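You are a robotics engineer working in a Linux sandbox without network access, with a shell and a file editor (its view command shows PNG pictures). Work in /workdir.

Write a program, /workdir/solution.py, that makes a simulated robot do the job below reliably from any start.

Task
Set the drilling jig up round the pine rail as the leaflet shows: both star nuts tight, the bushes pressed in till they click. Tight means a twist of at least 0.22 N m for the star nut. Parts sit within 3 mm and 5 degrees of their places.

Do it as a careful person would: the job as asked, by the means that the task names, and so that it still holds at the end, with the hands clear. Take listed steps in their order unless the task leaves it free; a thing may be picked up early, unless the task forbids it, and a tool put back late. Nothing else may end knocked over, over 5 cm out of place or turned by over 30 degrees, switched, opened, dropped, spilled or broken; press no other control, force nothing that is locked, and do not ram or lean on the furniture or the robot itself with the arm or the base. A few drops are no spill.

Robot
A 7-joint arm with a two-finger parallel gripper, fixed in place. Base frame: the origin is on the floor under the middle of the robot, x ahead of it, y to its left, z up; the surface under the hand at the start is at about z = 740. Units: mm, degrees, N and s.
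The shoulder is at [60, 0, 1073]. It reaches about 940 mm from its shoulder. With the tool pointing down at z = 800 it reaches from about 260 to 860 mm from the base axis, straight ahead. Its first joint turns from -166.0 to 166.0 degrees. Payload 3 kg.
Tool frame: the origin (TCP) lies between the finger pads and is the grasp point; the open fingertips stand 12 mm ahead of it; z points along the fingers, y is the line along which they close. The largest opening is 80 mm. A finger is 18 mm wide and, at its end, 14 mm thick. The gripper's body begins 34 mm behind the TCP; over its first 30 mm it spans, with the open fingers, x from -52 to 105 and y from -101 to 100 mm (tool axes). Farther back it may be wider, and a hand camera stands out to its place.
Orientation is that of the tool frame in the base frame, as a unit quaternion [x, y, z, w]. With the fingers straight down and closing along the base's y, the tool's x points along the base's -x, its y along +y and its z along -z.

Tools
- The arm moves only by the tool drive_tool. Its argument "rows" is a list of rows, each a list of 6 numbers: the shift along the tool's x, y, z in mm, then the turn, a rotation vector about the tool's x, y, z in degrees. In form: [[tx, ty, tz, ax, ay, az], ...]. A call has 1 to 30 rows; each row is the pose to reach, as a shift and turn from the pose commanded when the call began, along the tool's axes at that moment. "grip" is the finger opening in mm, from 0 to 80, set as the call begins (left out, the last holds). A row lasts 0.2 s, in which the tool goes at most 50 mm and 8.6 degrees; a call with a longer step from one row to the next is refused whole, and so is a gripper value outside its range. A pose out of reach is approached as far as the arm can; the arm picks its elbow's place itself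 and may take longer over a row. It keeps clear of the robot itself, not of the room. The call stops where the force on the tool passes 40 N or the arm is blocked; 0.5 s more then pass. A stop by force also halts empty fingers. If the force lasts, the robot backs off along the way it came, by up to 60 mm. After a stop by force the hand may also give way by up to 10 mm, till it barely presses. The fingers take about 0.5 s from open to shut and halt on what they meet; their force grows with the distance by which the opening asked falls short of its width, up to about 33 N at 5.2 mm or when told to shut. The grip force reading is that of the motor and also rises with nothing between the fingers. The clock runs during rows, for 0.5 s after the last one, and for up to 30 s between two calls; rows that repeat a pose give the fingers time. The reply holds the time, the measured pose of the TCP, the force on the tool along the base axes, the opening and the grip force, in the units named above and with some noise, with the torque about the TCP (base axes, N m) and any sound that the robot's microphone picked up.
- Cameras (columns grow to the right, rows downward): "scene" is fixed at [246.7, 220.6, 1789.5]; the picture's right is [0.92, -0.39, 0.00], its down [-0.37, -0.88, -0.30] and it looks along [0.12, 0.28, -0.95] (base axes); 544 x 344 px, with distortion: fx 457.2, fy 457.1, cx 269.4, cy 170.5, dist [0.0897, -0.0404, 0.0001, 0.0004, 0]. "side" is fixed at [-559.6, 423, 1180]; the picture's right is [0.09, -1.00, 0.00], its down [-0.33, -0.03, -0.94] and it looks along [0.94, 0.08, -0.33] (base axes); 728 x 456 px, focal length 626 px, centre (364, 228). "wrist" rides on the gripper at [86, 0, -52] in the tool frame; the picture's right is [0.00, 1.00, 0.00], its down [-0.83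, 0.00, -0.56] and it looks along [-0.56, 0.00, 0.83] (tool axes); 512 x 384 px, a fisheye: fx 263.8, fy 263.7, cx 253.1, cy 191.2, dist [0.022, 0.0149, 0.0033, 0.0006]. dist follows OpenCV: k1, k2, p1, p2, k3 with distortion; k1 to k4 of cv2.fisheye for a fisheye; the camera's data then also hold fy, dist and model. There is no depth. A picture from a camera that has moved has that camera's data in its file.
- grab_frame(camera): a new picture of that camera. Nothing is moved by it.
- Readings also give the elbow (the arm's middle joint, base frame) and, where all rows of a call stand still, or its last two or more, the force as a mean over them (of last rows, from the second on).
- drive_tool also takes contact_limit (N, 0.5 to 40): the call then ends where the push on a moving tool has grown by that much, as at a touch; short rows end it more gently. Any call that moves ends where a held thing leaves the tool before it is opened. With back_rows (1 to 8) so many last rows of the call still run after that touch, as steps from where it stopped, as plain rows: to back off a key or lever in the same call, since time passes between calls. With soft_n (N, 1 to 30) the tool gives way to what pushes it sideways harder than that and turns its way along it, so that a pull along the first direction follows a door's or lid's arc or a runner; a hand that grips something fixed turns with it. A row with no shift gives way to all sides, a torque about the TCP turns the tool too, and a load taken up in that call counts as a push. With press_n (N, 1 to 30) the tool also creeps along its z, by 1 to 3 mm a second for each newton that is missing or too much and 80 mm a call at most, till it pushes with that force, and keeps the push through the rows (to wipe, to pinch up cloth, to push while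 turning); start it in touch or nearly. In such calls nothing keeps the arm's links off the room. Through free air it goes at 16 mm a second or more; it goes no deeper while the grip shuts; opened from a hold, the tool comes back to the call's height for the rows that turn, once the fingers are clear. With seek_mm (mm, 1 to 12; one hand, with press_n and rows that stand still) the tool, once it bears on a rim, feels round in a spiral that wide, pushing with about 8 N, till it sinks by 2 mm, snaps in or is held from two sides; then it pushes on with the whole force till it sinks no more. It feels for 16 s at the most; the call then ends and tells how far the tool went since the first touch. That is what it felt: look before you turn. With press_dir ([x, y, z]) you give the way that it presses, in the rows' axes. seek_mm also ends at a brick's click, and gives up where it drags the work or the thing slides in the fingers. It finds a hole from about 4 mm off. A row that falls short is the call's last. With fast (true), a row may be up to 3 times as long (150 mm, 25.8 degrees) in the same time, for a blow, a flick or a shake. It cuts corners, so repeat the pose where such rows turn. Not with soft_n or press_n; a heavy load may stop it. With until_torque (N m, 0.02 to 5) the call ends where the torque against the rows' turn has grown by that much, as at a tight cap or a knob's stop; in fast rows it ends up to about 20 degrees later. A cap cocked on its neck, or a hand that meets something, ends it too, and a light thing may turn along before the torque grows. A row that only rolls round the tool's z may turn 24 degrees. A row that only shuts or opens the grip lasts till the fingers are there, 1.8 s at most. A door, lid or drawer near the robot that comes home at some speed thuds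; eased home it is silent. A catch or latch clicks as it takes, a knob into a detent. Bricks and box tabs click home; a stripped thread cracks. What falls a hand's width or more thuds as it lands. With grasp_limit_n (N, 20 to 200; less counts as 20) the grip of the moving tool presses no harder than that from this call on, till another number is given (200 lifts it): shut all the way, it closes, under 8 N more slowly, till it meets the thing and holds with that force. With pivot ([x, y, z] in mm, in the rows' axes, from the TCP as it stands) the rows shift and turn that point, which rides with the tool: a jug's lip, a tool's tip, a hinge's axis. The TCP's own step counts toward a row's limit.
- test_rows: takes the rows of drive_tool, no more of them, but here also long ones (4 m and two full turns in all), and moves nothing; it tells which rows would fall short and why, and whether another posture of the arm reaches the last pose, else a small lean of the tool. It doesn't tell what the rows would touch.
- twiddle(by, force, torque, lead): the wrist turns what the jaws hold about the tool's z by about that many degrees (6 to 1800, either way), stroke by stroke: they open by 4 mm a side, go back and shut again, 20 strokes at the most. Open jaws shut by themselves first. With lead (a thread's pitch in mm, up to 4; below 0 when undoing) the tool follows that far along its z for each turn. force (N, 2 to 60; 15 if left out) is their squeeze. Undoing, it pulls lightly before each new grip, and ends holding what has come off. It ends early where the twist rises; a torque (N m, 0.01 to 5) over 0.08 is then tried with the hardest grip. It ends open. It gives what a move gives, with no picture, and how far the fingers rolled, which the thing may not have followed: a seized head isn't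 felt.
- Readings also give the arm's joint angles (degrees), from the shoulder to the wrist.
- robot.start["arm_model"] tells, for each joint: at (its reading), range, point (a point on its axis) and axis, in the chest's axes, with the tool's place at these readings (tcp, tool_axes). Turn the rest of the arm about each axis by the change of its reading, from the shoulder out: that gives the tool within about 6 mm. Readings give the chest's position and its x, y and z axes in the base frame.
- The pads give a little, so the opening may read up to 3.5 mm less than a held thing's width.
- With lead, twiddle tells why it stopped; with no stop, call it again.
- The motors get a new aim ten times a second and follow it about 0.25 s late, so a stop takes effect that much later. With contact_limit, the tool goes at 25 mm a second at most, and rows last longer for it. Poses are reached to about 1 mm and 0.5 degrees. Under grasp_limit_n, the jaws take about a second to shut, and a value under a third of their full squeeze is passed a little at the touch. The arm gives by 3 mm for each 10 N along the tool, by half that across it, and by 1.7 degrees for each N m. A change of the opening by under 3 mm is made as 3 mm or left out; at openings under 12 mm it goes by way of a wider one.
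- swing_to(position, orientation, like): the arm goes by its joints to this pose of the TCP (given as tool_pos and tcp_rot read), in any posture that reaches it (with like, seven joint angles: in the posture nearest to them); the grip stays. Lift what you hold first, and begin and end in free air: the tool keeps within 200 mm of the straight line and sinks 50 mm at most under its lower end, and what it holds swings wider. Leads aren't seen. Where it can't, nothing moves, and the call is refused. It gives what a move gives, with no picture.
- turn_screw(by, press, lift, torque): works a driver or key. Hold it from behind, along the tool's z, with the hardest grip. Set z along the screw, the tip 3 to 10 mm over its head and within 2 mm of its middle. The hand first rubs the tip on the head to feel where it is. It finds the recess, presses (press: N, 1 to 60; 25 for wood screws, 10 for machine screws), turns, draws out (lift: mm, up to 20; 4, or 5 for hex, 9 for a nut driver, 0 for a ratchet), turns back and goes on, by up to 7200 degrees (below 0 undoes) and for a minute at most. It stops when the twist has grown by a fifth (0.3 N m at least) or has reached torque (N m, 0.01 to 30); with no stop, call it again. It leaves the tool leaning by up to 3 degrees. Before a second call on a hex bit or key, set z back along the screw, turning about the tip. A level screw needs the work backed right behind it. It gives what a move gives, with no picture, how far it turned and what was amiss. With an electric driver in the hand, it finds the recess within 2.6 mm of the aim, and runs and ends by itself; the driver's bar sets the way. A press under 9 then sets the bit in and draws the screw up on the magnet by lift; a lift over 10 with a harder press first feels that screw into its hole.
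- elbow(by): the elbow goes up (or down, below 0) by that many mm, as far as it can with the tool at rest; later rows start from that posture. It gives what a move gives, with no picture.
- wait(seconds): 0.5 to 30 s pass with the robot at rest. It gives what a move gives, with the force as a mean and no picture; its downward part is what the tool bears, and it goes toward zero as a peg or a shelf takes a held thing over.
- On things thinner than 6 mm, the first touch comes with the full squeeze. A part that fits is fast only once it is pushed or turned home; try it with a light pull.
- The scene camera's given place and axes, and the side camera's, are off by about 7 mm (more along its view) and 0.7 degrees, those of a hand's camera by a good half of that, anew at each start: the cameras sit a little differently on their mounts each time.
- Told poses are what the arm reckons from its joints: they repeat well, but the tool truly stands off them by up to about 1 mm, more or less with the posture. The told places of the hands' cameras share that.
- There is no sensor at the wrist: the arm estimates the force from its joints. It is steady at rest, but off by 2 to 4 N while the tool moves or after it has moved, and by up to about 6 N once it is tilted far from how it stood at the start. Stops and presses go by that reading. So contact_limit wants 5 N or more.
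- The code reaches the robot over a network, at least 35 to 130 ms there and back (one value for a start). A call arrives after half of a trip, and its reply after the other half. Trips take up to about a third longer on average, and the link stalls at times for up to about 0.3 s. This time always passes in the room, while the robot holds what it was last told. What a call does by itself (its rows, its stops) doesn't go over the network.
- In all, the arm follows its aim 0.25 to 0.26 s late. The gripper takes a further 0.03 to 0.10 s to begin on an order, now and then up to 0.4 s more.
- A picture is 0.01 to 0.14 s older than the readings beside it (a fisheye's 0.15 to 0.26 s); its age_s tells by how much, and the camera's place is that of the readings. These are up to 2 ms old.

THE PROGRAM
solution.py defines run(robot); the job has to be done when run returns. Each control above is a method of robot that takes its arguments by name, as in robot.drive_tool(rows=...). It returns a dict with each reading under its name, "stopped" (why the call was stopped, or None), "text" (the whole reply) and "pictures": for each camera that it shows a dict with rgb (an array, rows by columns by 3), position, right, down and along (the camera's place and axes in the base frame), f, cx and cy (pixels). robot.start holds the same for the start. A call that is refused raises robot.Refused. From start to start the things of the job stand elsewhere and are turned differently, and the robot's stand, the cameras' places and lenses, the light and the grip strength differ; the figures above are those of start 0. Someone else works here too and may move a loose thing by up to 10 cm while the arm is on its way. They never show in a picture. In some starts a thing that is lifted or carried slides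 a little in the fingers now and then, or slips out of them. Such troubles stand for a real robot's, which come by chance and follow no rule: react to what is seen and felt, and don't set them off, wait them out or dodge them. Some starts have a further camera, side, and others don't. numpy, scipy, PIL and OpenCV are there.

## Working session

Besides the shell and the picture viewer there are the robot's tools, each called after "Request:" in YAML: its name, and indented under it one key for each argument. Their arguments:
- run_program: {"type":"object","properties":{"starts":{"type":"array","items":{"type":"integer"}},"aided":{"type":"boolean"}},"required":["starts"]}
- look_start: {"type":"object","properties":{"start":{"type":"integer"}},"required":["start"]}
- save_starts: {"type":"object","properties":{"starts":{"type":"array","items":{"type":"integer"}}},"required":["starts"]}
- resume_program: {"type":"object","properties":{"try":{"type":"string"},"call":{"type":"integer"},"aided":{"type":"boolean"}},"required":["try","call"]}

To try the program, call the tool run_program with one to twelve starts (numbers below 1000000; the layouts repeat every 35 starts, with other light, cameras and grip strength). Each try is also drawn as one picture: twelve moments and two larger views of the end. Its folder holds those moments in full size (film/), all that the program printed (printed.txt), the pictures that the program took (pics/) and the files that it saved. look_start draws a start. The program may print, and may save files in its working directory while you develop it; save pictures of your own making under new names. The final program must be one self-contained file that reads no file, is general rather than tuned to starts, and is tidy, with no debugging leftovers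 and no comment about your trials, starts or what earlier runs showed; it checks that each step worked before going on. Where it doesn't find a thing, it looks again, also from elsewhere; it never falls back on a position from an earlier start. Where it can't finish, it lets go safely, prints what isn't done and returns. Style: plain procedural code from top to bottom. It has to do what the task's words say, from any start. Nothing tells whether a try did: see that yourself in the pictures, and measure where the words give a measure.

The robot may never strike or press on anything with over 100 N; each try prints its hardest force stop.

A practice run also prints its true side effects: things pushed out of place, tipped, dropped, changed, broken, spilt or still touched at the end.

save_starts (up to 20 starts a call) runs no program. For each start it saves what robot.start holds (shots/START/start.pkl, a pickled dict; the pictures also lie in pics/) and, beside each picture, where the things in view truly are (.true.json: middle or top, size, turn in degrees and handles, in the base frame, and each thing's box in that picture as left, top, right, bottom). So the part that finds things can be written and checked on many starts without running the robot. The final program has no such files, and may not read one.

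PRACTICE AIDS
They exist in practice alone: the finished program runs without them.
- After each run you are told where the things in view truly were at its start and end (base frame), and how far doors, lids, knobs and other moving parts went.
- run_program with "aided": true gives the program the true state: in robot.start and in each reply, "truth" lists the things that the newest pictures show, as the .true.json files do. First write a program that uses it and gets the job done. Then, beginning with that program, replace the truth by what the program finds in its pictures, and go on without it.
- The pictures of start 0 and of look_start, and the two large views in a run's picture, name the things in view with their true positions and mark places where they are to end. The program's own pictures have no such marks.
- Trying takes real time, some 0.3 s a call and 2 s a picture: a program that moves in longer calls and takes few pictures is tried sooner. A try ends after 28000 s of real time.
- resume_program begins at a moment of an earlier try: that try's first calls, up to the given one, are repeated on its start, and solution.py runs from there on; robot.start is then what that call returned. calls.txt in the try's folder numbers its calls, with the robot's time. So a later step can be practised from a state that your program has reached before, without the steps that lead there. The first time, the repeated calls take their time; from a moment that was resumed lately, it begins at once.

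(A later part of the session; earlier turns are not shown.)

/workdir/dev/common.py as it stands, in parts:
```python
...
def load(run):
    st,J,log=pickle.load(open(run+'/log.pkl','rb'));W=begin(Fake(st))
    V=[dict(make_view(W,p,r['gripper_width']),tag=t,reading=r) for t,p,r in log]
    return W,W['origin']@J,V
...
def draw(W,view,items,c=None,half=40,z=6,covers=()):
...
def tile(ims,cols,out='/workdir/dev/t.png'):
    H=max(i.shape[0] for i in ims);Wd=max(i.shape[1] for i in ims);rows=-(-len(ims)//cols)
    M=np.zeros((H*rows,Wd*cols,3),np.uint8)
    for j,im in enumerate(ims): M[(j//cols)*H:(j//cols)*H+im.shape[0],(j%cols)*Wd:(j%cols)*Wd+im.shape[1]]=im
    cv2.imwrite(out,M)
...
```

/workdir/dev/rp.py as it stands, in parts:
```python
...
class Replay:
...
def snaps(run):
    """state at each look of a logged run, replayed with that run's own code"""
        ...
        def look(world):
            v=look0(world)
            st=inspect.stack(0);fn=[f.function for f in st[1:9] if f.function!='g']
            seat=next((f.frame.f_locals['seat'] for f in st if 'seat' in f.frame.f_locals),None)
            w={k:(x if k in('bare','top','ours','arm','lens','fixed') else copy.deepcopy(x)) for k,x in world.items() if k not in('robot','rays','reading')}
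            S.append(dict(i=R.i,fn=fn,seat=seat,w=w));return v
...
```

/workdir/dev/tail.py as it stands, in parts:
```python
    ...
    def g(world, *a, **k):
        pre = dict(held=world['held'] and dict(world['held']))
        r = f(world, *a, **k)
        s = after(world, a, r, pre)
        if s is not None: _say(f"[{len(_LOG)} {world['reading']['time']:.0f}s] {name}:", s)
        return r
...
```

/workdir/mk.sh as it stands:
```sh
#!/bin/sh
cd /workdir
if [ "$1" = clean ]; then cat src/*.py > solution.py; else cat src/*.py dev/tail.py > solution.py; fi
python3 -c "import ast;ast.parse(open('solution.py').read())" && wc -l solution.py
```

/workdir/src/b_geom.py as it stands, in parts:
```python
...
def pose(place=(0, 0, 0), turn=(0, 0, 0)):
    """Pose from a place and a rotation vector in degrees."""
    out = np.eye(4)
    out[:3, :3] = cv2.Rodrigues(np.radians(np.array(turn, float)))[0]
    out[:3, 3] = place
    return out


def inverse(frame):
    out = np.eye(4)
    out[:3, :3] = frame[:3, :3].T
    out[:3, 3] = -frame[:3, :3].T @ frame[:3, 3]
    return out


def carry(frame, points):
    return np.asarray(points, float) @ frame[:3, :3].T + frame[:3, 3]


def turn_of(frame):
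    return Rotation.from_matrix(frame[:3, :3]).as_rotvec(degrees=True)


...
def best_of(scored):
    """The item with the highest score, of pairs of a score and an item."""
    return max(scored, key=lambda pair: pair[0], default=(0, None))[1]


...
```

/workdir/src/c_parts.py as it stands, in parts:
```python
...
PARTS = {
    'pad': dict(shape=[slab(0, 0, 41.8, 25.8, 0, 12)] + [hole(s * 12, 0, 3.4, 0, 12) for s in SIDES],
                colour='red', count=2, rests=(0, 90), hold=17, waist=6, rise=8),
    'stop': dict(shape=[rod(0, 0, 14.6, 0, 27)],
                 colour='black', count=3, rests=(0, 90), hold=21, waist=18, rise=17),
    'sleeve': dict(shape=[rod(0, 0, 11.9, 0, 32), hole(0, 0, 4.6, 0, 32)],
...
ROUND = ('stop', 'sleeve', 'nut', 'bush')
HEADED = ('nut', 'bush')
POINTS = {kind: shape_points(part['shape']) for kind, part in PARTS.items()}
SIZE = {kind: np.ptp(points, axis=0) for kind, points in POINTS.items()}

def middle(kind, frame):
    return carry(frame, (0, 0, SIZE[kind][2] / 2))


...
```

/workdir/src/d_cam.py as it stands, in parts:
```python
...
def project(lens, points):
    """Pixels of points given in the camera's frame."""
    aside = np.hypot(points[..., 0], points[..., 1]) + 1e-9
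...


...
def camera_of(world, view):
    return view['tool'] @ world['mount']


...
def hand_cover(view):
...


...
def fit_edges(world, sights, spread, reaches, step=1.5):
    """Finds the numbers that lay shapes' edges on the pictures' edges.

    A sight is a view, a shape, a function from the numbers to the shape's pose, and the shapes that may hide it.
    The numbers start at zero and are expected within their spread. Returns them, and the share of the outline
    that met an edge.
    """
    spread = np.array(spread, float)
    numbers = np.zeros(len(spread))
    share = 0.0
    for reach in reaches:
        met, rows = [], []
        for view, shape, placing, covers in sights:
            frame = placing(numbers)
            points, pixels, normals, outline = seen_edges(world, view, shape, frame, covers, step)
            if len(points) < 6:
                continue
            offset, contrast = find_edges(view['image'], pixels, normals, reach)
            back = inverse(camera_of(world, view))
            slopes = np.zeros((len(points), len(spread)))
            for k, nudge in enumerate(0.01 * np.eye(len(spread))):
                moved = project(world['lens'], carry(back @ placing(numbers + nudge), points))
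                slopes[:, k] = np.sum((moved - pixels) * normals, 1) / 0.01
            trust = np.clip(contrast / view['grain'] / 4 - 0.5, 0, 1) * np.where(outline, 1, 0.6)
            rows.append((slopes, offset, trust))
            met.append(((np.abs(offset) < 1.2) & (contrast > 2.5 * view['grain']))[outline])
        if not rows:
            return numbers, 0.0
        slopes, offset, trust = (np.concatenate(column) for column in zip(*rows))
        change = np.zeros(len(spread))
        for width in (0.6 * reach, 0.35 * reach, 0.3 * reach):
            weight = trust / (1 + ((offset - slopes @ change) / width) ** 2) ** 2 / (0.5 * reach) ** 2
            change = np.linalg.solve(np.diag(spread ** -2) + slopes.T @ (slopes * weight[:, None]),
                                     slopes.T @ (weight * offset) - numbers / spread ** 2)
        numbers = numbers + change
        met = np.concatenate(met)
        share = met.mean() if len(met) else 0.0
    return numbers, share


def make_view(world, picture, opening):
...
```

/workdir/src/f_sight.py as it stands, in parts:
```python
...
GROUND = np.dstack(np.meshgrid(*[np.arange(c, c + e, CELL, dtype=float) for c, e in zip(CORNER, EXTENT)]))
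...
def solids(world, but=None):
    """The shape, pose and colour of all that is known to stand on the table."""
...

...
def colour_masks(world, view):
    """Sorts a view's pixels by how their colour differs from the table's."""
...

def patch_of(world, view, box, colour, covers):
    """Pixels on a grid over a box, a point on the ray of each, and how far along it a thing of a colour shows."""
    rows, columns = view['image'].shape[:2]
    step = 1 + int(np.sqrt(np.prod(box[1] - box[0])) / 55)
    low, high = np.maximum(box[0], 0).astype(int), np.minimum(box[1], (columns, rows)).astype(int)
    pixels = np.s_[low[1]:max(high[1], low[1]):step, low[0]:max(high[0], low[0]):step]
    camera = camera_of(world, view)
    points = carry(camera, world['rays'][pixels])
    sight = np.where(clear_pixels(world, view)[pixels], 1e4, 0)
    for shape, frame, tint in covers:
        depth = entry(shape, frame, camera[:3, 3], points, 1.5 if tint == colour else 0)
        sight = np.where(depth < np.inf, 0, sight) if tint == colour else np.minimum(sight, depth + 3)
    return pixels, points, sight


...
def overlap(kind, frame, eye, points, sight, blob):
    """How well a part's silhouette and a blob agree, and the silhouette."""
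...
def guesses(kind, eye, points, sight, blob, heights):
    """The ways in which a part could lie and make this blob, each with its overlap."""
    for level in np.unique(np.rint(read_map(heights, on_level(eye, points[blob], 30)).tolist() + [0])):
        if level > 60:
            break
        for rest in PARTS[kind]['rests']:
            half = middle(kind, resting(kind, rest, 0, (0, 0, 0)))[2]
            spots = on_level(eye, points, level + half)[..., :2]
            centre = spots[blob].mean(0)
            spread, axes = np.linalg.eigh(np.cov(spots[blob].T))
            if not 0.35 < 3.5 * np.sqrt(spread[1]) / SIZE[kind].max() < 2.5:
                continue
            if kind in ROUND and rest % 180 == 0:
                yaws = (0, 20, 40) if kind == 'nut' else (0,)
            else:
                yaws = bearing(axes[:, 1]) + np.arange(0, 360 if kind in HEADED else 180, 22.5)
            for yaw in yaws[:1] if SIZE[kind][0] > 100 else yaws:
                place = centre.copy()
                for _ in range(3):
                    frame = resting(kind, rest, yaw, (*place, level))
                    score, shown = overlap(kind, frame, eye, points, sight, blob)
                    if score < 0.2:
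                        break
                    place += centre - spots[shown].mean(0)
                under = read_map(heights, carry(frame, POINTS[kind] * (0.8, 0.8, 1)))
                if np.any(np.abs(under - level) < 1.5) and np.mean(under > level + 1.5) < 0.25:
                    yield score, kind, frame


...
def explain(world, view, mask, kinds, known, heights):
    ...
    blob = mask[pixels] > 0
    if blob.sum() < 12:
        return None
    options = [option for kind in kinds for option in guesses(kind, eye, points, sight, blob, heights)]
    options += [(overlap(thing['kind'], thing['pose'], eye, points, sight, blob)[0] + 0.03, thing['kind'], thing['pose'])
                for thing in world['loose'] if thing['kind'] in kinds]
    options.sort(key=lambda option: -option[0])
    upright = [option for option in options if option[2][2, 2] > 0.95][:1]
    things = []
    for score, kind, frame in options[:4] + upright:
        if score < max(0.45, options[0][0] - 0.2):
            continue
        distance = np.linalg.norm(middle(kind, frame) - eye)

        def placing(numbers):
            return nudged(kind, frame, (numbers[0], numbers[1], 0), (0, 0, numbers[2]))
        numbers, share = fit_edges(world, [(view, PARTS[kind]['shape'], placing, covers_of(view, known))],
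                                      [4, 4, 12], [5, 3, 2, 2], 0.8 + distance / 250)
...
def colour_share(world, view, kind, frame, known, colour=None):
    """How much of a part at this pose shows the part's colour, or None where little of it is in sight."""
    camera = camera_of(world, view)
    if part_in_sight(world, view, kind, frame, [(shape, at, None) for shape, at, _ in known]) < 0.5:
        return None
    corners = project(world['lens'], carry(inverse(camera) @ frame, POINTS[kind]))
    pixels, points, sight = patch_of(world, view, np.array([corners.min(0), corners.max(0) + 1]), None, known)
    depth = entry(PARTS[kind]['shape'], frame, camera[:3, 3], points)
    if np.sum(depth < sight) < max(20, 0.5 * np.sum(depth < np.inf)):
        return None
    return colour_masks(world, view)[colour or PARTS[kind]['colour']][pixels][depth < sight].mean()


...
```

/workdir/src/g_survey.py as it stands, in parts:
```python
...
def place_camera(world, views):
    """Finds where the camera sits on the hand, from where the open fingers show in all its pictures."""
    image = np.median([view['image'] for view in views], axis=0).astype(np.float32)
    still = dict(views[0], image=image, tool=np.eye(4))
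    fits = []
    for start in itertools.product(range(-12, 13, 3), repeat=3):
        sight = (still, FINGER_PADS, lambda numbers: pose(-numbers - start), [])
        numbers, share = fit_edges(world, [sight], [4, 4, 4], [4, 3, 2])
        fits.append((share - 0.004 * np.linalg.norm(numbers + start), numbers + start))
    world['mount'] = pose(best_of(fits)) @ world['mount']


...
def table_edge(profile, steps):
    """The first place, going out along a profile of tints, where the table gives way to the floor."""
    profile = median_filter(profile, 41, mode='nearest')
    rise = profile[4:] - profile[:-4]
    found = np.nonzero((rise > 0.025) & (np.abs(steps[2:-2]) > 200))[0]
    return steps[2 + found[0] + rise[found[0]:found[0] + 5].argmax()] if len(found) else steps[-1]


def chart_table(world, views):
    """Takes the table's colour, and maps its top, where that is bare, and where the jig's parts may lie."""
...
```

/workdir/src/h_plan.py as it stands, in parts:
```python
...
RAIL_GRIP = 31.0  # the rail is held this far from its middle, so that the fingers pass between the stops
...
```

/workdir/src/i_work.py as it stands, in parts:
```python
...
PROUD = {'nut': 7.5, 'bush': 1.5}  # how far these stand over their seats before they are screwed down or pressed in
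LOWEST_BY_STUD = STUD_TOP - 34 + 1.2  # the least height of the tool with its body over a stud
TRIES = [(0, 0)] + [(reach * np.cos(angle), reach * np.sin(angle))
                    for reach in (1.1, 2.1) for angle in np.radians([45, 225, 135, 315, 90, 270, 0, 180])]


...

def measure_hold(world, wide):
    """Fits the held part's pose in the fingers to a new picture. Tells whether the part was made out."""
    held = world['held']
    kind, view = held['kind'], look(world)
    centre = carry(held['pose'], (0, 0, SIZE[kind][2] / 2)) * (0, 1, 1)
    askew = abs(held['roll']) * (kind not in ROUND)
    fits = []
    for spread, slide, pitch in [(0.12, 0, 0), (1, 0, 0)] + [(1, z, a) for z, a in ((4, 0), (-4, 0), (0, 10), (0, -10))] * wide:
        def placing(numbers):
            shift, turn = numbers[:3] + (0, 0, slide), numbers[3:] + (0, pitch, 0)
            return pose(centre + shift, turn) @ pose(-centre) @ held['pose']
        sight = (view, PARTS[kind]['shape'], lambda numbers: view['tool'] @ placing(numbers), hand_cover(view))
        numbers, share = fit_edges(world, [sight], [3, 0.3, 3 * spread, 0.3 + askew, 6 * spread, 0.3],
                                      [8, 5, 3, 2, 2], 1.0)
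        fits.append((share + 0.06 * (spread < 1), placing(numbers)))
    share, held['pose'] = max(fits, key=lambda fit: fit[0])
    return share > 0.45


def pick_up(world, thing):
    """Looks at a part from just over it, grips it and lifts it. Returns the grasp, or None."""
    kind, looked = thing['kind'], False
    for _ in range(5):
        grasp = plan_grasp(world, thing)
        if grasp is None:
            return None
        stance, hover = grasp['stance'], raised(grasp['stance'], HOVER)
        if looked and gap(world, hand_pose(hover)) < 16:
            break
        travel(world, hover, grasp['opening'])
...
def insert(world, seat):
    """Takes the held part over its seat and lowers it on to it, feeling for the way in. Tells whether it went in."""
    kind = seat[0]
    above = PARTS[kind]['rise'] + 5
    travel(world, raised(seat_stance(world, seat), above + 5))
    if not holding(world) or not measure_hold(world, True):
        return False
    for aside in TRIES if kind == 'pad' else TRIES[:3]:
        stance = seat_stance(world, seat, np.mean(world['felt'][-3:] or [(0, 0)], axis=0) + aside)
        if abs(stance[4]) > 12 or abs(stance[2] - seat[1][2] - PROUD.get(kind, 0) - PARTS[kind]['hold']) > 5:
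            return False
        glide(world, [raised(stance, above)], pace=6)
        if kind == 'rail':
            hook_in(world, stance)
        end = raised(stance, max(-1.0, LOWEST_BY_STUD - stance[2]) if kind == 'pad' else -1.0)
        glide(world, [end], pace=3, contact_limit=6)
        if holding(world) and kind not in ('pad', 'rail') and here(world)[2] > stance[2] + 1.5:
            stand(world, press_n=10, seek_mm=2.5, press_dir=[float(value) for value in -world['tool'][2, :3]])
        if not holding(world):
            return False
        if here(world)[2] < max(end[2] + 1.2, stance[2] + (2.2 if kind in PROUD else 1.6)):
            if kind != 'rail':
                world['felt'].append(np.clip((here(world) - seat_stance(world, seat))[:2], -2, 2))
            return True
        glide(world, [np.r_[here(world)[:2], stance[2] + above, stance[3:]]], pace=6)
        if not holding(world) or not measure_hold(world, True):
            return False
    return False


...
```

```bash
cd /workdir && cat > dev/ed.py <<'E'
def sub(p,a,b,n=1):
    p='/workdir/'+p
    s=open(p).read();assert s.count(a)>=1,(p,a);open(p,'w').write(s.replace(a,b) if n==0 else s.replace(a,b,n))
def cut(p,a,b,new):
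    p='/workdir/'+p
    s=open(p).read();i=s.index(a);j=s.index(b,i) if b else len(s);open(p,'w').write(s[:i]+new+s[j:])
E
python3 - <<'E'
exec(open('/workdir/dev/ed.py').read())
sub('src/g_survey.py',"profile = median_filter(profile, 41, mode='nearest')","profile = median_filter(np.maximum(profile, -0.005), 41, mode='nearest')")
sub('src/d_cam.py',"            met.append(((np.abs(offset) < 1.2) & (contrast > 2.5 * view['grain']))[outline])\n","")
sub('src/d_cam.py',"rows.append((slopes, offset, trust))","rows.append((slopes, offset, trust, outline, (np.abs(offset) < 1.2) & (contrast > 2.5 * view['grain'])))")
sub('src/d_cam.py',"met, rows = [], []","rows = []")
sub('src/d_cam.py',"slopes, offset, trust = (np","slopes, offset, trust, outline, met = (np")
sub('src/d_cam.py',"""        met = np.concatenate(met)
        share = met.mean() if len(met) else 0.0
""","""        share = met[outline].sum() / max(outline.sum(), 1) + 0.1 * np.sum(met[~outline] - 0.5) / (np.sum(~outline) + 5)
""")
sub('src/d_cam.py',"""Returns them, and the share of the outline
    that met an edge.""","""Returns them, and the share of the outline
    that met an edge, with a little more or less for the inner edges.""")
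sub('src/c_parts.py',"HEADED = ('nut', 'bush')\n","HEADED = ('nut', 'bush')\nLONG = ('rail', 'plate')\n")
sub('src/f_sight.py',"yaws[:1] if SIZE[kind][0] > 100 else yaws","yaws[:1] if kind in LONG else yaws")
sub('src/h_plan.py',"SIZE[kind][0] > 100","kind in LONG",0)
sub('src/f_sight.py',"""    things = []
    for score, kind, frame in options[:4] + upright:""","""    slid = [(score, kind, frame @ pose((along, 0, 0))) for score, kind, frame in options[:1] if kind in LONG
            for along in (-12, -8, -4, 4, 8, 12)]
    things = []
    for score, kind, frame in options[:4] + upright + slid:""")
cut('src/i_work.py',"    fits = []\n    for spread, slide, pitch in","        sight = (view, PARTS[kind]['shape'], lambda numbers","""    starts = [(0, 0, 0)] + [(along, 0, 0) for along in (-12, -8, -4, 4, 8, 12) if wide and SIZE[kind][0] > 41]
    starts += [(0, 4, 0), (0, -4, 0), (0, 0, 10), (0, 0, -10)] if wide else []
    fits = []
    for spread, (along, deeper, pitch) in [(0.12, starts[0])] + [(1, start) for start in starts]:
        def placing(numbers):
            shift, turn = numbers[:3] + (along, 0, deeper), numbers[3:] + (0, pitch, 0)
            return pose(centre + shift, turn) @ pose(-centre) @ held['pose']
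""")
sub('src/i_work.py',"""TRIES = [(0, 0)] + [(reach * np.cos(angle), reach * np.sin(angle))
                    for reach in (1.1, 2.1) for angle in np.radians([45, 225, 135, 315, 90, 270, 0, 180])]
""","""RING = [(0, 0)] + [(reach * np.cos(angle), reach * np.sin(angle))
                   for reach in (1.1, 2.1) for angle in np.radians([45, 225, 135, 315, 90, 270, 0, 180])]
TRIES = {'pad': RING, 'rail': [(0, 0), (1.3, 0), (-1.3, 0), (2.6, 0), (-2.6, 0)]}  # offsets to feel for a seat at
""")
sub('src/i_work.py',"for aside in TRIES if kind == 'pad' else TRIES[:3]:","for aside in TRIES.get(kind, RING[:3]):")
sub('src/i_work.py',"""        if abs(stance[4]) > 12 or abs(stance[2] - seat[1][2] - PROUD.get(kind, 0) - PARTS[kind]['hold']) > 5:
            return False
""","""        slid = stance[:3] - seat[1] - (RAIL_GRIP * (kind == 'rail'), 0, PROUD.get(kind, 0) + PARTS[kind]['hold'])
        if abs(stance[4]) > 12 or abs(slid[2]) > 5 or np.linalg.norm(slid[:2]) > (6 if kind == 'rail' else 12):
            return False
""")
E
cat > dev/q9.py <<'E'
exec(open('/workdir/dev/rp.py').read())
np.set_printoptions(suppress=True,linewidth=200)
for run in sorted(glob.glob('runs/02[12]*')):
    S,log=snaps(run)
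    W=dict(next(s for s in S if 'take_stock' not in s['fn'])['w'])
    V=[make_view(W,log[s['i']-1][2]['pictures']['wrist'],80) for s in S if s['fn'][0]=='look_from'][:6]
    chart_table(W,V)
    print(run,'top',GROUND[W['top']>0].min(0),GROUND[W['top']>0].max(0),end=' ')
    for a,b in zip(S,S[1:]):
      if a['fn'][0]=='measure_hold' and 'insert' in a['fn'] and b['w']['held'] or (a['fn'][0]=='measure_hold' and 'insert' in a['fn'] and a['w']['held']['kind'] in LONG):
        w=a['w'];look=lambda w:a['view'];h0=w['held']['pose'].copy();k=w['held']['kind'];ok=measure_hold(w,True);h=w['held']['pose']
        if k in LONG or not ok: print(k[0],'' if ok else 'FAIL',(middle(k,h)-middle(k,h0))[[0,2]].round(1),end=' ')
    print()
E
python3 dev/q9.py | cut -c1-330
```

```text
runs/021_start1 top [-688. -316.] [432. 516.] r  [0.1 0.3] p  [0.1 0. ] 
runs/021_start14 top [-688. -312.] [428. 516.] r  [-0.  0.] p  [0.1 0.1] 
runs/021_start15 top [-688. -312.] [428. 516.] r  [-0.3  0.3] p  [ 0.1 -0.1] 
runs/021_start2 top [-688. -316.] [428. 516.] r  [0.  0.4] p  [ 0.  -0.1] 
runs/021_start21 top [-688. -316.] [428. 516.] 
runs/021_start3 top [-688. -316.] [428. 516.] r  [-12.   -2.8] r  [-10.4  -9.1] r  [-10.6  -3.5] r  [-8.7 -6.4] r  [-8.1  0.5] r  [-7.9 -2.1] r  [-6.9 -1.9] r  [-5.6 -5.8] r  [-5.3  3.9] r  [-7.4 -4. ] r  [-7.9 -3. ] r  [-7.5 -5.5] r  [-6.4 -1. ] r  [-6.3 -1.8] r  [-5.3 -3.2] r  [-3.4 -5.3] r  [1.6 0.1] p  [ 0.1 -0.1] 
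runs/021_start5 top [-688. -316.] [428. 516.] 
runs/021_start8 top [-688. -316.] [428. 516.] r  [ 0.  -0.4] p  [0.1 0. ] 
runs/022_start10 top [-688. -312.] [428. 516.] r  [ 0.1 -0.2] p  [ 0.1 -0. ] 
runs/022_start11 top [-688. -316.] [428. 516.] r  [0.1 0. ] p  [0.1 0. ] 
runs/022_start21 top [-688. -316.] [432. 516.] r  [0.1 1.6] p  [ 0.1 -0.1] 
runs/022_start3 top [-688. -316.] [428. 516.] r  [-11.   -3.7] r  [-9.3 -8.3] r  [-9.2  0.7] r  [-8. -5.] r  [-7.1 -5.5] r  [4.1 0.2] r  [-2.6  3.5] r  [-9.2  5.5] p  [ 0.1 -0.1] 
runs/022_start5 top [-688. -312.] [428. 516.] r  [-0.  -0.2] p  [ 0.  -0.1] 
runs/022_start6 top [-688. -312.] [428. 516.] r  [-0.1  0.3] p  [ 0. -0.] 
runs/022_start7 top [-688. -312.] [432. 516.] r  [ 0.1 -0.1] p  [ 0.1 -0.1] 
runs/022_start9 top [-688. -316.] [424. 516.] r  [-2.8 -0.3] p  [ 0.1 -0.1] 
```

```bash
cd /workdir && cat > dev/q9.py <<'E'
exec(open('/workdir/dev/rp.py').read())
np.set_printoptions(suppress=True,linewidth=200)
ims=[];fe=fit_edges
def fit_edges(*a):
    n,s=fe(*a);F=a[1][0][2](n);print((inverse(a[1][0][0]['tool'])@F)[[0,2],3].round(1),round(s,2),end=';');return n,s
for run,ii in (('runs/022_start3',(223,228)),('runs/022_start9',None)):
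    S,log=snaps(run)
    for a in S:
      if a['fn'][0]=='measure_hold' and 'insert' in a['fn'] and a['w']['held']['kind']=='rail' and (ii is None or a['i'] in ii):
        w=a['w'];look=lambda w:a['view'];measure_hold(w,True);v=a['view'];print()
        ims.append(draw(w,v,[(PARTS['rail']['shape'],v['tool']@w['held']['pose'])],None,80,1)[:300,100:420])
tile(ims,3)
E
python3 dev/q9.py
```

```text
[-31.   18.5] 0.53;[-29.5  20.6] 0.76;[-41.2  21.8] 0.82;[-36.9  21.3] 0.86;[-33.5  20.9] 0.92;[-27.   20.5] 0.72;[-22.5  20.5] 0.69;[-18.9  20.1] 0.62;[-31.4  22. ] 0.64;[-29.9  20.5] 0.91;[-33.5  21. ] 0.92;[-32.7  12.8] 0.5;
[-28.4  22.2] 0.52;[-25.3  23.4] 0.79;[-38.1  25.9] 0.91;[-34.8  25.2] 0.87;[-30.9  24.3] 0.62;[-24.8  24.1] 0.63;[-20.2  23.8] 0.6;[-16.9  23.2] 0.56;[-27.4  25.4] 0.62;[-28.7  16.8] 0.55;[-29.8  23.7] 0.72;[-30.4  18.2] 0.55;
[-30.6  15.8] 0.82;[-30.6  15.5] 0.8;[-42.5  15.9] 0.8;[-39.5  15.7] 0.91;[-33.5  15.6] 1.0;[-26.7  15.8] 0.82;[-22.6  15.5] 0.82;[-18.8  15.6] 0.75;[-29.6  15.6] 0.84;[-33.5  15.3] 0.94;[-29.5  21.7] 0.56;[-32.2  15.9] 0.61;
```

View /workdir/dev/t.png

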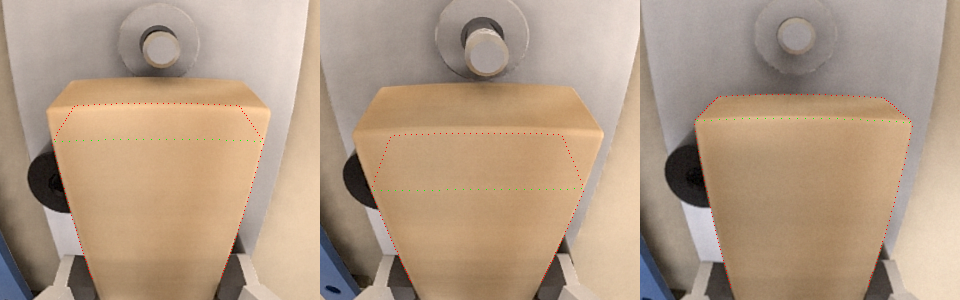

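```bash
cd /workdir && python3 - <<'E'
exec(open('/workdir/dev/ed.py').read())
cut('src/i_work.py',"def measure_hold(","def pick_up(",'''def measure_hold(world, wide):
    """Fits the held part's pose in the fingers to a new picture. Tells whether the part was made out."""
    held = world['held']
    kind, view = held['kind'], look(world)
    part, eye = PARTS[kind], camera_of(world, view)[:3, 3]
    box = box_round(world, view, kind, view['tool'] @ held['pose'], 40)
    pixels, points, sight = patch_of(world, view, box, part['colour'], solids(world))
    blob = (colour_masks(world, view)[part['colour']][pixels] > 0) & (sight > 0)
    centre = middle(kind, held['pose']) * (0, 1, 1)
    askew = abs(held['roll']) * (kind not in ROUND)
    starts = [(0, 0, 0)]
    if wide:
        alongs = range(-12, 13, 4) if kind in LONG else (-5, 0, 5)
        starts = list(itertools.product(alongs, [0], (-8, 0, 8))) + [(0, 4, 0), (0, -4, 0)]
    fits = []
    for spread, (along, deeper, pitch) in [(0.12, (0, 0, 0))] + [(1, start) for start in starts]:
        def placing(numbers):
            shift, turn = numbers[:3] + (along, 0, deeper), numbers[3:] + (0, pitch, 0)
            return view['tool'] @ pose(centre + shift, turn) @ pose(-centre) @ held['pose']
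        numbers, share = fit_edges(world, [(view, part['shape'], placing, hand_cover(view))],
                                   [3, 0.3, 3 * spread, 0.3 + askew, 6 * spread, 0.3], [8, 8, 5, 3, 2, 2], 1.0)
        filled = overlap(kind, placing(numbers), eye, points, sight * 1e4, blob)[0] * (kind != 'sleeve')
        fits.append((share + 0.8 * filled + 0.06 * (spread < 1), (share, placing(numbers))))
    share, frame = best_of(fits)
    held['pose'] = inverse(view['tool']) @ frame
    return share > 0.42


''')
sub('src/f_sight.py',"""def patch_of(""",'''def box_round(world, view, kind, frame, margin):
    """The corners of the box that a part fills in a view, with a margin in pixels."""
    pixels = project(world['lens'], carry(inverse(camera_of(world, view)) @ frame, POINTS[kind]))
    return np.array([pixels.min(0) - margin, pixels.max(0) + margin])


def patch_of(''')
sub('src/f_sight.py',"""    corners = project(world['lens'], carry(inverse(camera) @ frame, POINTS[kind]))
    pixels, points, sight = patch_of(world, view, np.array([corners.min(0), corners.max(0) + 1]), None, known)
""","""    pixels, points, sight = patch_of(world, view, box_round(world, view, kind, frame, 1), None, known)
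""")
E
cat > dev/q9.py <<'E'
exec(open('/workdir/dev/rp.py').read())
np.set_printoptions(suppress=True,linewidth=200)
from multiprocessing import Pool
def job(run):
    global look
    S,log=snaps(run);out=[run[5:]];n=0;t0=time.time()
    for a,b in zip(S,S[1:]):
      if a['fn'][0]=='measure_hold':
        w=a['w'];look=lambda w:a['view'];h0=w['held']['pose'].copy();k=w['held']['kind'];ok=measure_hold(w,'insert' in a['fn']);h=w['held']['pose'];n+=1
        d=(middle(k,h)-middle(k,h0))[[0,2]];t=turn_of(h@inverse(h0))[1]
        if not ok or abs(d).max()>1.8 or abs(t)>3: out.append(f"{a['i']}{k}{'' if ok else 'FAIL'}{d.round(1)}{t:.0f}")
    return ' '.join(out)+f' {n} {(time.time()-t0)/n:.1f}s'
with Pool(4) as p:
    for l in p.imap(job,sorted(glob.glob('runs/02[12]*'))): print(l)
E
nproc; OMP_NUM_THREADS=1 python3 dev/q9.py | cut -c1-420
```

```text
2
021_start1 149sleeve[ 1.8 -1.7]-1 29 0.3s
021_start14 27 0.3s
021_start15 30 0.3s
021_start2 69pad[ 3.7 -0.6]4 157sleeve[-2.5 -0. ]-1 28 0.3s
021_start21 16 0.2s
021_start3 212rail[-12.   -2.9]-4 217rail[-10.4  -9.1]-11 233rail[-10.6  -3.6]-5 238rail[-8.7 -6.4]-7 253rail[-8.1  0.5]1 258rail[-7.9 -2.1]-3 263rail[-7.  -1.7]-2 268rail[-5.6 -5.8]-7 283rail[-5.3  3.8]4 288rail[-7.4 -3.8]-7 293rail[-7.9 -3. ]-4 298rail[-8.8 -6.1]-7 313rail[-6.4 -0.9]-1 318rail[-6.3 -1.8]-2 323rail[-5.3 -3.2]-4 328rail[-3.4 -5.3]-7 338rail[ 1.8 -0.4]-0 374nut[0.3 2.2]2 55 0.4s
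021_start5 39pad[ 2.4 -1.6]1 81 0.3s
021_start8 34 0.3s
022_start10 28 0.3s
022_start11 29 0.3s
022_start21 28 0.3s
022_start3 173rail[-11.   -3.7]-4 178rail[-9.3 -8.3]-10 193rail[-9.2  0.7]1 198rail[-8. -5.]-7 203rail[-7.1 -5.5]-6 218rail[4.1 0.2]0 223rail[4.5 2.7]6 228rail[4.3 2.3]6 44 0.3s
022_start5 29 0.3s
022_start6 53pad[-0.1  3.8]1 121sleeve[-0.1  4.7]-1 31 0.3s
022_start7 230nut[-2.1  0.1]-0 32 0.3s
022_start9 173rail[-2.8 -0.4]-0 32 0.2s
```

```bash
cd /workdir && cat > dev/q9.py <<'E'
exec(open('/workdir/dev/rp.py').read())
np.set_printoptions(suppress=True,linewidth=200)
A=[];B=[]
for run,i in (('runs/021_start1',149),('runs/021_start2',157),('runs/021_start2',69),('runs/022_start7',230)):
    S,log=snaps(run)
    for a,b in zip(S,S[1:]):
      if a['i']==i:
        w=a['w'];look=lambda w:a['view'];v=a['view'];k=w['held']['kind'];h0=w['held']['pose'].copy();measure_hold(w,'insert' in a['fn'])
        c=middle(k,v['tool']@h0)
        A.append(draw(w,v,[(PARTS[k]['shape'],v['tool']@h0)],c,75,2));B.append(draw(w,v,[(PARTS[k]['shape'],v['tool']@w['held']['pose'])],c,75,2))
    print([l[:90] for l in open(run+'/trace.txt') if l.startswith(f'[{i} ')])
tile(A+B,4)
E
python3 dev/q9.py
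```

```text
['[149 258s] measure_hold: True d[1.8, 0.1, -1.7] turn[-0.0, -0.6, 0.0] open 23.0\n']
['[157 268s] measure_hold: True d[-2.5, -0.1, -0.0] turn[0.1, -1.0, 0.0] open 23.2\n']
['[69 117s] measure_hold: True d[3.2, -0.1, -0.6] turn[-0.2, 5.5, 0.1] open 41.2\n']
['[230 514s] measure_hold: True d[-2.1, -0.0, 0.2] turn[0.0, -0.4, -0.0] open 35.2\n']
```

```bash
cd /workdir && ./mk.sh && cat > dev/slips.py <<'E'
import glob,pickle,sys,numpy as np
for run in sorted(glob.glob('/workdir/runs/0*_start*/replay.pkl')):
    if run.split('/')[-2][:3]<(sys.argv[1] if len(sys.argv)>1 else '000'): continue
    st,log=pickle.load(open(run,'rb'));g=None;out=[]
    for i,(n,k,r) in enumerate(log,1):
        if n=='drive_tool' and k.get('grip')==0 and r['gripper_width']>5: g=(i,np.array(r['tool_pos']),r['time'],r['gripper_width'])
        if 'left the tool' in (r.get('stopped') or '') and g:
            d=np.array(r['tool_pos'])-g[1];out.append(f"[{i}] w{g[3]:.0f} +{i-g[0]}calls {r['time']-g[2]:.1f}s xy{np.hypot(*d[:2]):.0f} z{d[2]:.0f}")
    if out: print(run.split('/')[-2],*out,sep=' | ')
E
python3 dev/slips.py
```

```text
1597 solution.py
019_start4 | [57] w41 +2calls 1.4s xy1 z30 | [432] w23 +3calls 6.2s xy23 z34
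021_start21 | [126] w23 +2calls 1.4s xy0 z30 | [138] w23 +3calls 3.5s xy88 z93
021_start3 | [88] w29 +3calls 3.4s xy46 z78 | [116] w29 +3calls 3.6s xy114 z80 | [159] w23 +3calls 3.5s xy48 z94 | [184] w23 +2calls 1.4s xy0 z30
022_start11 | [100] w29 +2calls 1.5s xy1 z29
```

Request:
run_program:
  starts: [3,12,13,16,17,18,19,20]

```text
start 3: the program ran to its end; ended at 988 s after 403 calls; force stops 0; side effects: none; picture: runs/024_start3/film.png
truly, at the start (base frame, mm): rest pad middle [540.0, 546.0, 746.0], turned -130.0 degrees; rest pad middle [407.0, 569.0, 746.0], turned 10.0 degrees; round locating stop middle [806.0, 2.0, 753.0], turned 178.0 degrees; round locating stop middle [733.0, -17.0, 753.0], turned 18.0 degrees; round locating stop middle [490.0, 628.0, 753.0], turned -153.0 degrees; pine rail blank middle [246.0, 381.0, 750.0], turned -177.0 degrees; spacer sleeve middle [622.0, 519.0, 756.0], turned 138.0 degrees; spacer sleeve middle [556.0, 597.0, 756.0], turned 73.0 degrees; drill plate middle [672.0, 396.0, 759.0], turned -45.0 degrees; drill bush middle [594.0, 69.0, 751.0], turned -11.0 degrees; drill bush middle [711.0, 119.0, 751.0], turned -27.0 degrees; star nut middle [768.0, 254.0, 754.0], turned -154.0 degrees; star nut middle [888.0, 285.0, 754.0], turned 31.0 degrees
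truly, at the end (base frame, mm): rest pad middle [628.0, 265.0, 762.0], turned 135.0 degrees; rest pad middle [541.0, 353.0, 762.0], turned -45.0 degrees; round locating stop middle [558.0, 282.0, 769.0], turned 127.0 degrees; round locating stop middle [568.0, 380.0, 769.0], turned 51.0 degrees; round locating stop middle [656.0, 292.0, 769.0], turned -61.0 degrees; pine rail blank middle [585.0, 309.0, 778.0], turned 135.0 degrees; spacer sleeve middle [505.0, 389.0, 772.0], turned 138.0 degrees; spacer sleeve middle [664.0, 229.0, 772.0], turned 11.0 degrees; drill plate middle [585.0, 309.0, 793.0], turned -45.0 degrees; drill bush middle [535.0, 359.0, 801.0], turned 78.0 degrees; drill bush middle [634.0, 260.0, 801.0], turned -130.0 degrees; star nut middle [505.0, 389.0, 812.0], turned 61.0 degrees; star nut middle [665.0, 229.0, 812.0], turned -1.0 degrees; jig leaflet middle [776.0, 608.0, 873.0], turned -48.0 degrees
The stop has slipped out of the fingers.
The stop has slipped out of the fingers.
The bush has slipped out of the fingers.
The jig is set up.

start 12: the program ran to its end; ended at 858 s after 330 calls; force stops 0; side effects: none; picture: runs/024_start12/film.png
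truly, at the start (base frame, mm): rest pad middle [528.0, 670.0, 746.0], turned 80.0 degrees; rest pad middle [432.0, 473.0, 746.0], turned -159.0 degrees; round locating stop middle [823.0, 205.0, 753.0], turned -87.0 degrees; round locating stop middle [705.0, 70.0, 753.0], turned 57.0 degrees; round locating stop middle [408.0, 398.0, 753.0], turned -57.0 degrees; pine rail blank middle [317.0, 306.0, 750.0], turned 104.0 degrees; spacer sleeve middle [696.0, 459.0, 756.0], turned -65.0 degrees; spacer sleeve middle [490.0, 559.0, 756.0], turned -126.0 degrees; drill plate middle [672.0, 396.0, 759.0], turned -45.0 degrees; drill bush middle [590.0, 145.0, 751.0], turned 104.0 degrees; drill bush middle [746.0, 22.0, 751.0], turned -145.0 degrees; star nut middle [514.0, 50.0, 754.0], turned 149.0 degrees; star nut middle [740.0, -48.0, 754.0], turned 30.0 degrees
truly, at the end (base frame, mm): rest pad middle [629.0, 265.0, 762.0], turned -45.0 degrees; rest pad middle [541.0, 353.0, 762.0], turned 135.0 degrees; round locating stop middle [568.0, 380.0, 769.0], turned -79.0 degrees; round locating stop middle [558.0, 282.0, 769.0], turned 56.0 degrees; round locating stop middle [656.0, 292.0, 769.0], turned -124.0 degrees; pine rail blank middle [585.0, 310.0, 778.0], turned 135.0 degrees; spacer sleeve middle [505.0, 389.0, 772.0], turned -64.0 degrees; spacer sleeve middle [665.0, 229.0, 772.0], turned -171.0 degrees; drill plate middle [585.0, 309.0, 793.0], turned -45.0 degrees; drill bush middle [535.0, 359.0, 801.0], turned -167.0 degrees; drill bush middle [634.0, 260.0, 801.0], turned 125.0 degrees; star nut middle [505.0, 389.0, 812.0], turned 126.0 degrees; star nut middle [665.0, 229.0, 812.0], turned 69.0 degrees; jig leaflet middle [905.0, 483.0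, 873.0], turned -42.0 degrees
The jig is set up.

start 13: the program ran to its end; ended at 892 s after 344 calls; force stops 0; side effects: none; picture: runs/024_start13/film.png
truly, at the start (base frame, mm): rest pad middle [367.0, 629.0, 746.0], turned 16.0 degrees; rest pad middle [287.0, 426.0, 746.0], turned 93.0 degrees; round locating stop middle [644.0, 161.0, 753.0], turned 143.0 degrees; round locating stop middle [780.0, 333.0, 753.0], turned 2.0 degrees; round locating stop middle [366.0, 760.0, 753.0], turned 148.0 degrees; pine rail blank middle [166.0, 477.0, 750.0], turned -96.0 degrees; spacer sleeve middle [444.0, 697.0, 756.0], turned -46.0 degrees; spacer sleeve middle [320.0, 503.0, 756.0], turned -150.0 degrees; drill plate middle [601.0, 467.0, 759.0], turned -45.0 degrees; drill bush middle [532.0, 145.0, 751.0], turned -151.0 degrees; drill bush middle [543.0, 204.0, 751.0], turned 18.0 degrees; star nut middle [360.0, 360.0, 754.0], turned 74.0 degrees; star nut middle [585.0, 32.0, 754.0], turned 23.0 degrees
truly, at the end (base frame, mm): rest pad middle [471.0, 424.0, 762.0], turned -45.0 degrees; rest pad middle [558.0, 335.0, 762.0], turned 135.0 degrees; round locating stop middle [497.0, 451.0, 769.0], turned 144.0 degrees; round locating stop middle [585.0, 363.0, 769.0], turned 3.0 degrees; round locating stop middle [487.0, 353.0, 769.0], turned 148.0 degrees; pine rail blank middle [515.0, 380.0, 778.0], turned -45.0 degrees; spacer sleeve middle [594.0, 300.0, 772.0], turned -76.0 degrees; spacer sleeve middle [434.0, 459.0, 772.0], turned -150.0 degrees; drill plate middle [514.0, 380.0, 793.0], turned -45.0 degrees; drill bush middle [563.0, 331.0, 801.0], turned 119.0 degrees; drill bush middle [465.0, 430.0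, 801.0], turned 108.0 degrees; star nut middle [434.0, 460.0, 812.0], turned -55.0 degrees; star nut middle [594.0, 300.0, 812.0], turned -53.0 degrees; jig leaflet middle [686.0, 659.0, 873.0], turned -46.0 degrees
The nut has slipped out of the fingers.
The nut has slipped out of the fingers.
The jig is set up.

start 16: the program ran to its end; ended at 859 s after 350 calls; force stops 1, the hardest at 40 N; side effects: none; picture: runs/024_start16/film.png
truly, at the start (base frame, mm): rest pad middle [300.0, 383.0, 746.0], turned -82.0 degrees; rest pad middle [229.0, 756.0, 746.0], turned -132.0 degrees; round locating stop middle [652.0, 582.0, 753.0], turned 170.0 degrees; round locating stop middle [621.0, 274.0, 753.0], turned 170.0 degrees; round locating stop middle [514.0, 706.0, 753.0], turned 76.0 degrees; pine rail blank middle [175.0, 624.0, 750.0], turned 53.0 degrees; spacer sleeve middle [330.0, 634.0, 756.0], turned -139.0 degrees; spacer sleeve middle [331.0, 433.0, 756.0], turned 41.0 degrees; drill plate middle [566.0, 573.0, 759.0], turned -45.0 degrees; drill bush middle [365.0, 320.0, 751.0], turned 58.0 degrees; drill bush middle [666.0, 433.0, 751.0], turned -48.0 degrees; star nut middle [470.0, 213.0, 754.0], turned -125.0 degrees; star nut middle [794.0, 369.0, 754.0], turned -107.0 degrees
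truly, at the end (base frame, mm): rest pad middle [435.0, 530.0, 762.0], turned 135.0 degrees; rest pad middle [522.0, 442.0, 762.0], turned 135.0 degrees; round locating stop middle [452.0, 459.0, 769.0], turned 170.0 degrees; round locating stop middle [462.0, 557.0, 769.0], turned 169.0 degrees; round locating stop middle [550.0, 469.0, 769.0], turned 79.0 degrees; pine rail blank middle [480.0, 486.0, 778.0], turned 135.0 degrees; spacer sleeve middle [558.0, 406.0, 772.0], turned 176.0 degrees; spacer sleeve middle [399.0, 566.0, 772.0], turned -4.0 degrees; drill plate middle [479.0, 486.0, 793.0], turned -45.0 degrees; drill bush middle [528.0, 437.0, 801.0], turned -123.0 degrees; drill bush middle [429.0, 536.0, 801.0], turned 27.0 degrees; star nut middle [399.0, 566.0, 812.0], turned -176.0 degrees; star nut middle [559.0, 406.0, 812.0], turned -116.0 degrees; jig leaflet middle [759.0, 707.0, 873.0], turned -44.0 degrees
The jig is set up.

start 17: the program ran to its end; ended at 945 s after 392 calls; force stops 0; side effects: none; picture: runs/024_start17/film.png
truly, at the start (base frame, mm): rest pad middle [297.0, 396.0, 746.0], turned 156.0 degrees; rest pad middle [376.0, 383.0, 746.0], turned 140.0 degrees; round locating stop middle [790.0, 326.0, 753.0], turned -140.0 degrees; round locating stop middle [554.0, 176.0, 753.0], turned 11.0 degrees; round locating stop middle [415.0, 723.0, 753.0], turned 0.0 degrees; pine rail blank middle [190.0, 624.0, 750.0], turned -55.0 degrees; spacer sleeve middle [250.0, 698.0, 756.0], turned 146.0 degrees; spacer sleeve middle [329.0, 597.0, 756.0], turned 154.0 degrees; drill plate middle [601.0, 537.0, 759.0], turned -45.0 degrees; drill bush middle [712.0, 176.0, 751.0], turned 163.0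 degrees; drill bush middle [843.0, 405.0, 751.0], turned 57.0 degrees; star nut middle [712.0, 371.0, 754.0], turned 72.0 degrees; star nut middle [459.0, 320.0, 754.0], turned -176.0 degrees
truly, at the end (base frame, mm): rest pad middle [558.0, 406.0, 762.0], turned 135.0 degrees; rest pad middle [470.0, 494.0, 762.0], turned 134.0 degrees; round locating stop middle [487.0, 423.0, 769.0], turned -146.0 degrees; round locating stop middle [497.0, 522.0, 769.0], turned 11.0 degrees; round locating stop middle [585.0, 434.0, 769.0], turned 6.0 degrees; pine rail blank middle [515.0, 451.0, 778.0], turned -45.0 degrees; spacer sleeve middle [594.0, 371.0, 772.0], turned 85.0 degrees; spacer sleeve middle [434.0, 530.0, 772.0], turned 146.0 degrees; drill plate middle [514.0, 451.0, 793.0], turned -45.0 degrees; drill bush middle [465.0, 500.0, 801.0], turned -106.0 degrees; drill bush middle [563.0, 401.0, 801.0], turned -13.0 degrees; star nut middle [594.0, 371.0, 812.0], turned 4.0 degrees; star nut middle [434.0, 530.0, 812.0], turned 62.0 degrees; jig leaflet middle [637.0, 746.0, 873.0], turned -54.0 degrees
The stop has slipped out of the fingers.
The jig is set up.

start 18: the program ran to its end; ended at 857 s after 336 calls; force stops 0; side effects: none; picture: runs/024_start18/film.png
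truly, at the start (base frame, mm): rest pad middle [288.0, 598.0, 746.0], turned 98.0 degrees; rest pad middle [642.0, 515.0, 746.0], turned 126.0 degrees; round locating stop middle [862.0, 209.0, 753.0], turned -112.0 degrees; round locating stop middle [596.0, -4.0, 753.0], turned 68.0 degrees; round locating stop middle [522.0, 590.0, 753.0], turned -36.0 degrees; pine rail blank middle [273.0, 481.0, 750.0], turned -30.0 degrees; spacer sleeve middle [432.0, 596.0, 756.0], turned 174.0 degrees; spacer sleeve middle [416.0, 659.0, 756.0], turned 10.0 degrees; drill plate middle [636.0, 431.0, 759.0], turned -45.0 degrees; drill bush middle [510.0, 259.0, 751.0], turned -63.0 degrees; drill bush middle [525.0, 197.0, 751.0], turned 85.0 degrees; star nut middle [551.0, 132.0, 754.0], turned -47.0 degrees; star nut middle [789.0, 331.0, 754.0], turned -153.0 degrees
truly, at the end (base frame, mm): rest pad middle [593.0, 301.0, 762.0], turned -45.0 degrees; rest pad middle [506.0, 388.0, 762.0], turned 135.0 degrees; round locating stop middle [522.0, 317.0, 769.0], turned -104.0 degrees; round locating stop middle [533.0, 415.0, 769.0], turned 79.0 degrees; round locating stop middle [620.0, 328.0, 769.0], turned -34.0 degrees; pine rail blank middle [550.0, 344.0, 778.0], turned -45.0 degrees; spacer sleeve middle [469.0, 424.0, 772.0], turned 173.0 degrees; spacer sleeve middle [629.0, 264.0, 772.0], turned 10.0 degrees; drill plate middle [550.0, 345.0, 793.0], turned -45.0 degrees; drill bush middle [500.0, 394.0, 801.0], turned 28.0 degrees; drill bush middle [599.0, 295.0, 801.0], turned -20.0 degrees; star nut middle [470.0, 424.0, 812.0], turned -114.0 degrees; star nut middle [629.0, 264.0, 812.0], turned -176.0 degrees; jig leaflet middle [820.0, 539.0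, 873.0], turned -43.0 degrees
The jig is set up.

start 19: the program ran to its end; ended at 809 s after 310 calls; force stops 0; side effects: none; picture: runs/024_start19/film.png
truly, at the start (base frame, mm): rest pad middle [290.0, 588.0, 746.0], turned 98.0 degrees; rest pad middle [239.0, 455.0, 746.0], turned -100.0 degrees; round locating stop middle [658.0, 155.0, 753.0], turned -91.0 degrees; round locating stop middle [449.0, 231.0, 753.0], turned -69.0 degrees; round locating stop middle [386.0, 599.0, 753.0], turned 80.0 degrees; pine rail blank middle [338.0, 312.0, 750.0], turned -47.0 degrees; spacer sleeve middle [463.0, 684.0, 756.0], turned 90.0 degrees; spacer sleeve middle [437.0, 632.0, 756.0], turned 137.0 degrees; drill plate middle [601.0, 467.0, 759.0], turned -45.0 degrees; drill bush middle [830.0, 188.0, 751.0], turned -68.0 degrees; drill bush middle [668.0, 45.0, 751.0], turned 126.0 degrees; star nut middle [450.0, 98.0, 754.0], turned 102.0 degrees; star nut middle [778.0, 254.0, 754.0], turned -101.0 degrees
truly, at the end (base frame, mm): rest pad middle [558.0, 336.0, 762.0], turned -45.0 degrees; rest pad middle [470.0, 424.0, 762.0], turned 135.0 degrees; round locating stop middle [497.0, 451.0, 769.0], turned -91.0 degrees; round locating stop middle [487.0, 353.0, 769.0], turned -129.0 degrees; round locating stop middle [585.0, 363.0, 769.0], turned 79.0 degrees; pine rail blank middle [513.0, 380.0, 778.0], turned -45.0 degrees; spacer sleeve middle [593.0, 300.0, 772.0], turned 90.0 degrees; spacer sleeve middle [434.0, 459.0, 772.0], turned 138.0 degrees; drill plate middle [514.0, 380.0, 793.0], turned -45.0 degrees; drill bush middle [563.0, 330.0, 801.0], turned -98.0 degrees; drill bush middle [464.0,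 429.0, 801.0], turned -144.0 degrees; star nut middle [594.0, 300.0, 812.0], turned 63.0 degrees; star nut middle [434.0, 460.0, 812.0], turned -180.0 degrees; jig leaflet middle [751.0, 598.0, 873.0], turned -54.0 degrees
The jig is set up.

start 20: the program ran to its end; ended at 877 s after 337 calls; force stops 0; side effects: none; picture: runs/024_start20/film.png
truly, at the start (base frame, mm): rest pad middle [742.0, 505.0, 746.0], turned -8.0 degrees; rest pad middle [745.0, 401.0, 746.0], turned 103.0 degrees; round locating stop middle [670.0, -48.0, 753.0], turned -33.0 degrees; round locating stop middle [387.0, -86.0, 753.0], turned 179.0 degrees; round locating stop middle [691.0, 349.0, 753.0], turned -13.0 degrees; pine rail blank middle [597.0, 456.0, 750.0], turned 27.0 degrees; spacer sleeve middle [431.0, 410.0, 756.0], turned 19.0 degrees; spacer sleeve middle [446.0, 182.0, 756.0], turned -152.0 degrees; drill plate middle [705.0, 155.0, 759.0], turned -90.0 degrees; drill bush middle [649.0, -197.0, 751.0], turned 98.0 degrees; drill bush middle [555.0, -231.0, 751.0], turned 93.0 degrees; star nut middle [465.0, 81.0, 754.0], turned 77.0 degrees; star nut middle [850.0, -73.0, 754.0], turned -38.0 degrees
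truly, at the end (base frame, mm): rest pad middle [582.0, 92.0, 762.0], turned -90.0 degrees; rest pad middle [582.0, 216.0, 762.0], turned 90.0 degrees; round locating stop middle [621.0, 217.0, 769.0], turned -34.0 degrees; round locating stop middle [544.0, 155.0, 769.0], turned 179.0 degrees; round locating stop middle [621.0, 93.0, 769.0], turned -11.0 degrees; pine rail blank middle [583.0, 155.0, 778.0], turned 90.0 degrees; spacer sleeve middle [582.0, 42.0, 772.0], turned -56.0 degrees; spacer sleeve middle [582.0, 267.0, 772.0], turned -152.0 degrees; drill plate middle [582.0, 155.0, 793.0], turned -90.0 degrees; drill bush middle [582.0, 225.0, 801.0], turned 144.0 degrees; drill bush middle [582.0, 85.0, 801.0], turned 78.0 degrees; star nut middle [582.0, 268.0, 812.0], turned 21.0 degrees; star nut middle [582.0, 42.0, 812.0], turned -158.0 degrees; jig leaflet middle [917.0, 189.0, 873.0], turned -95.0 degrees
The jig is set up.
```

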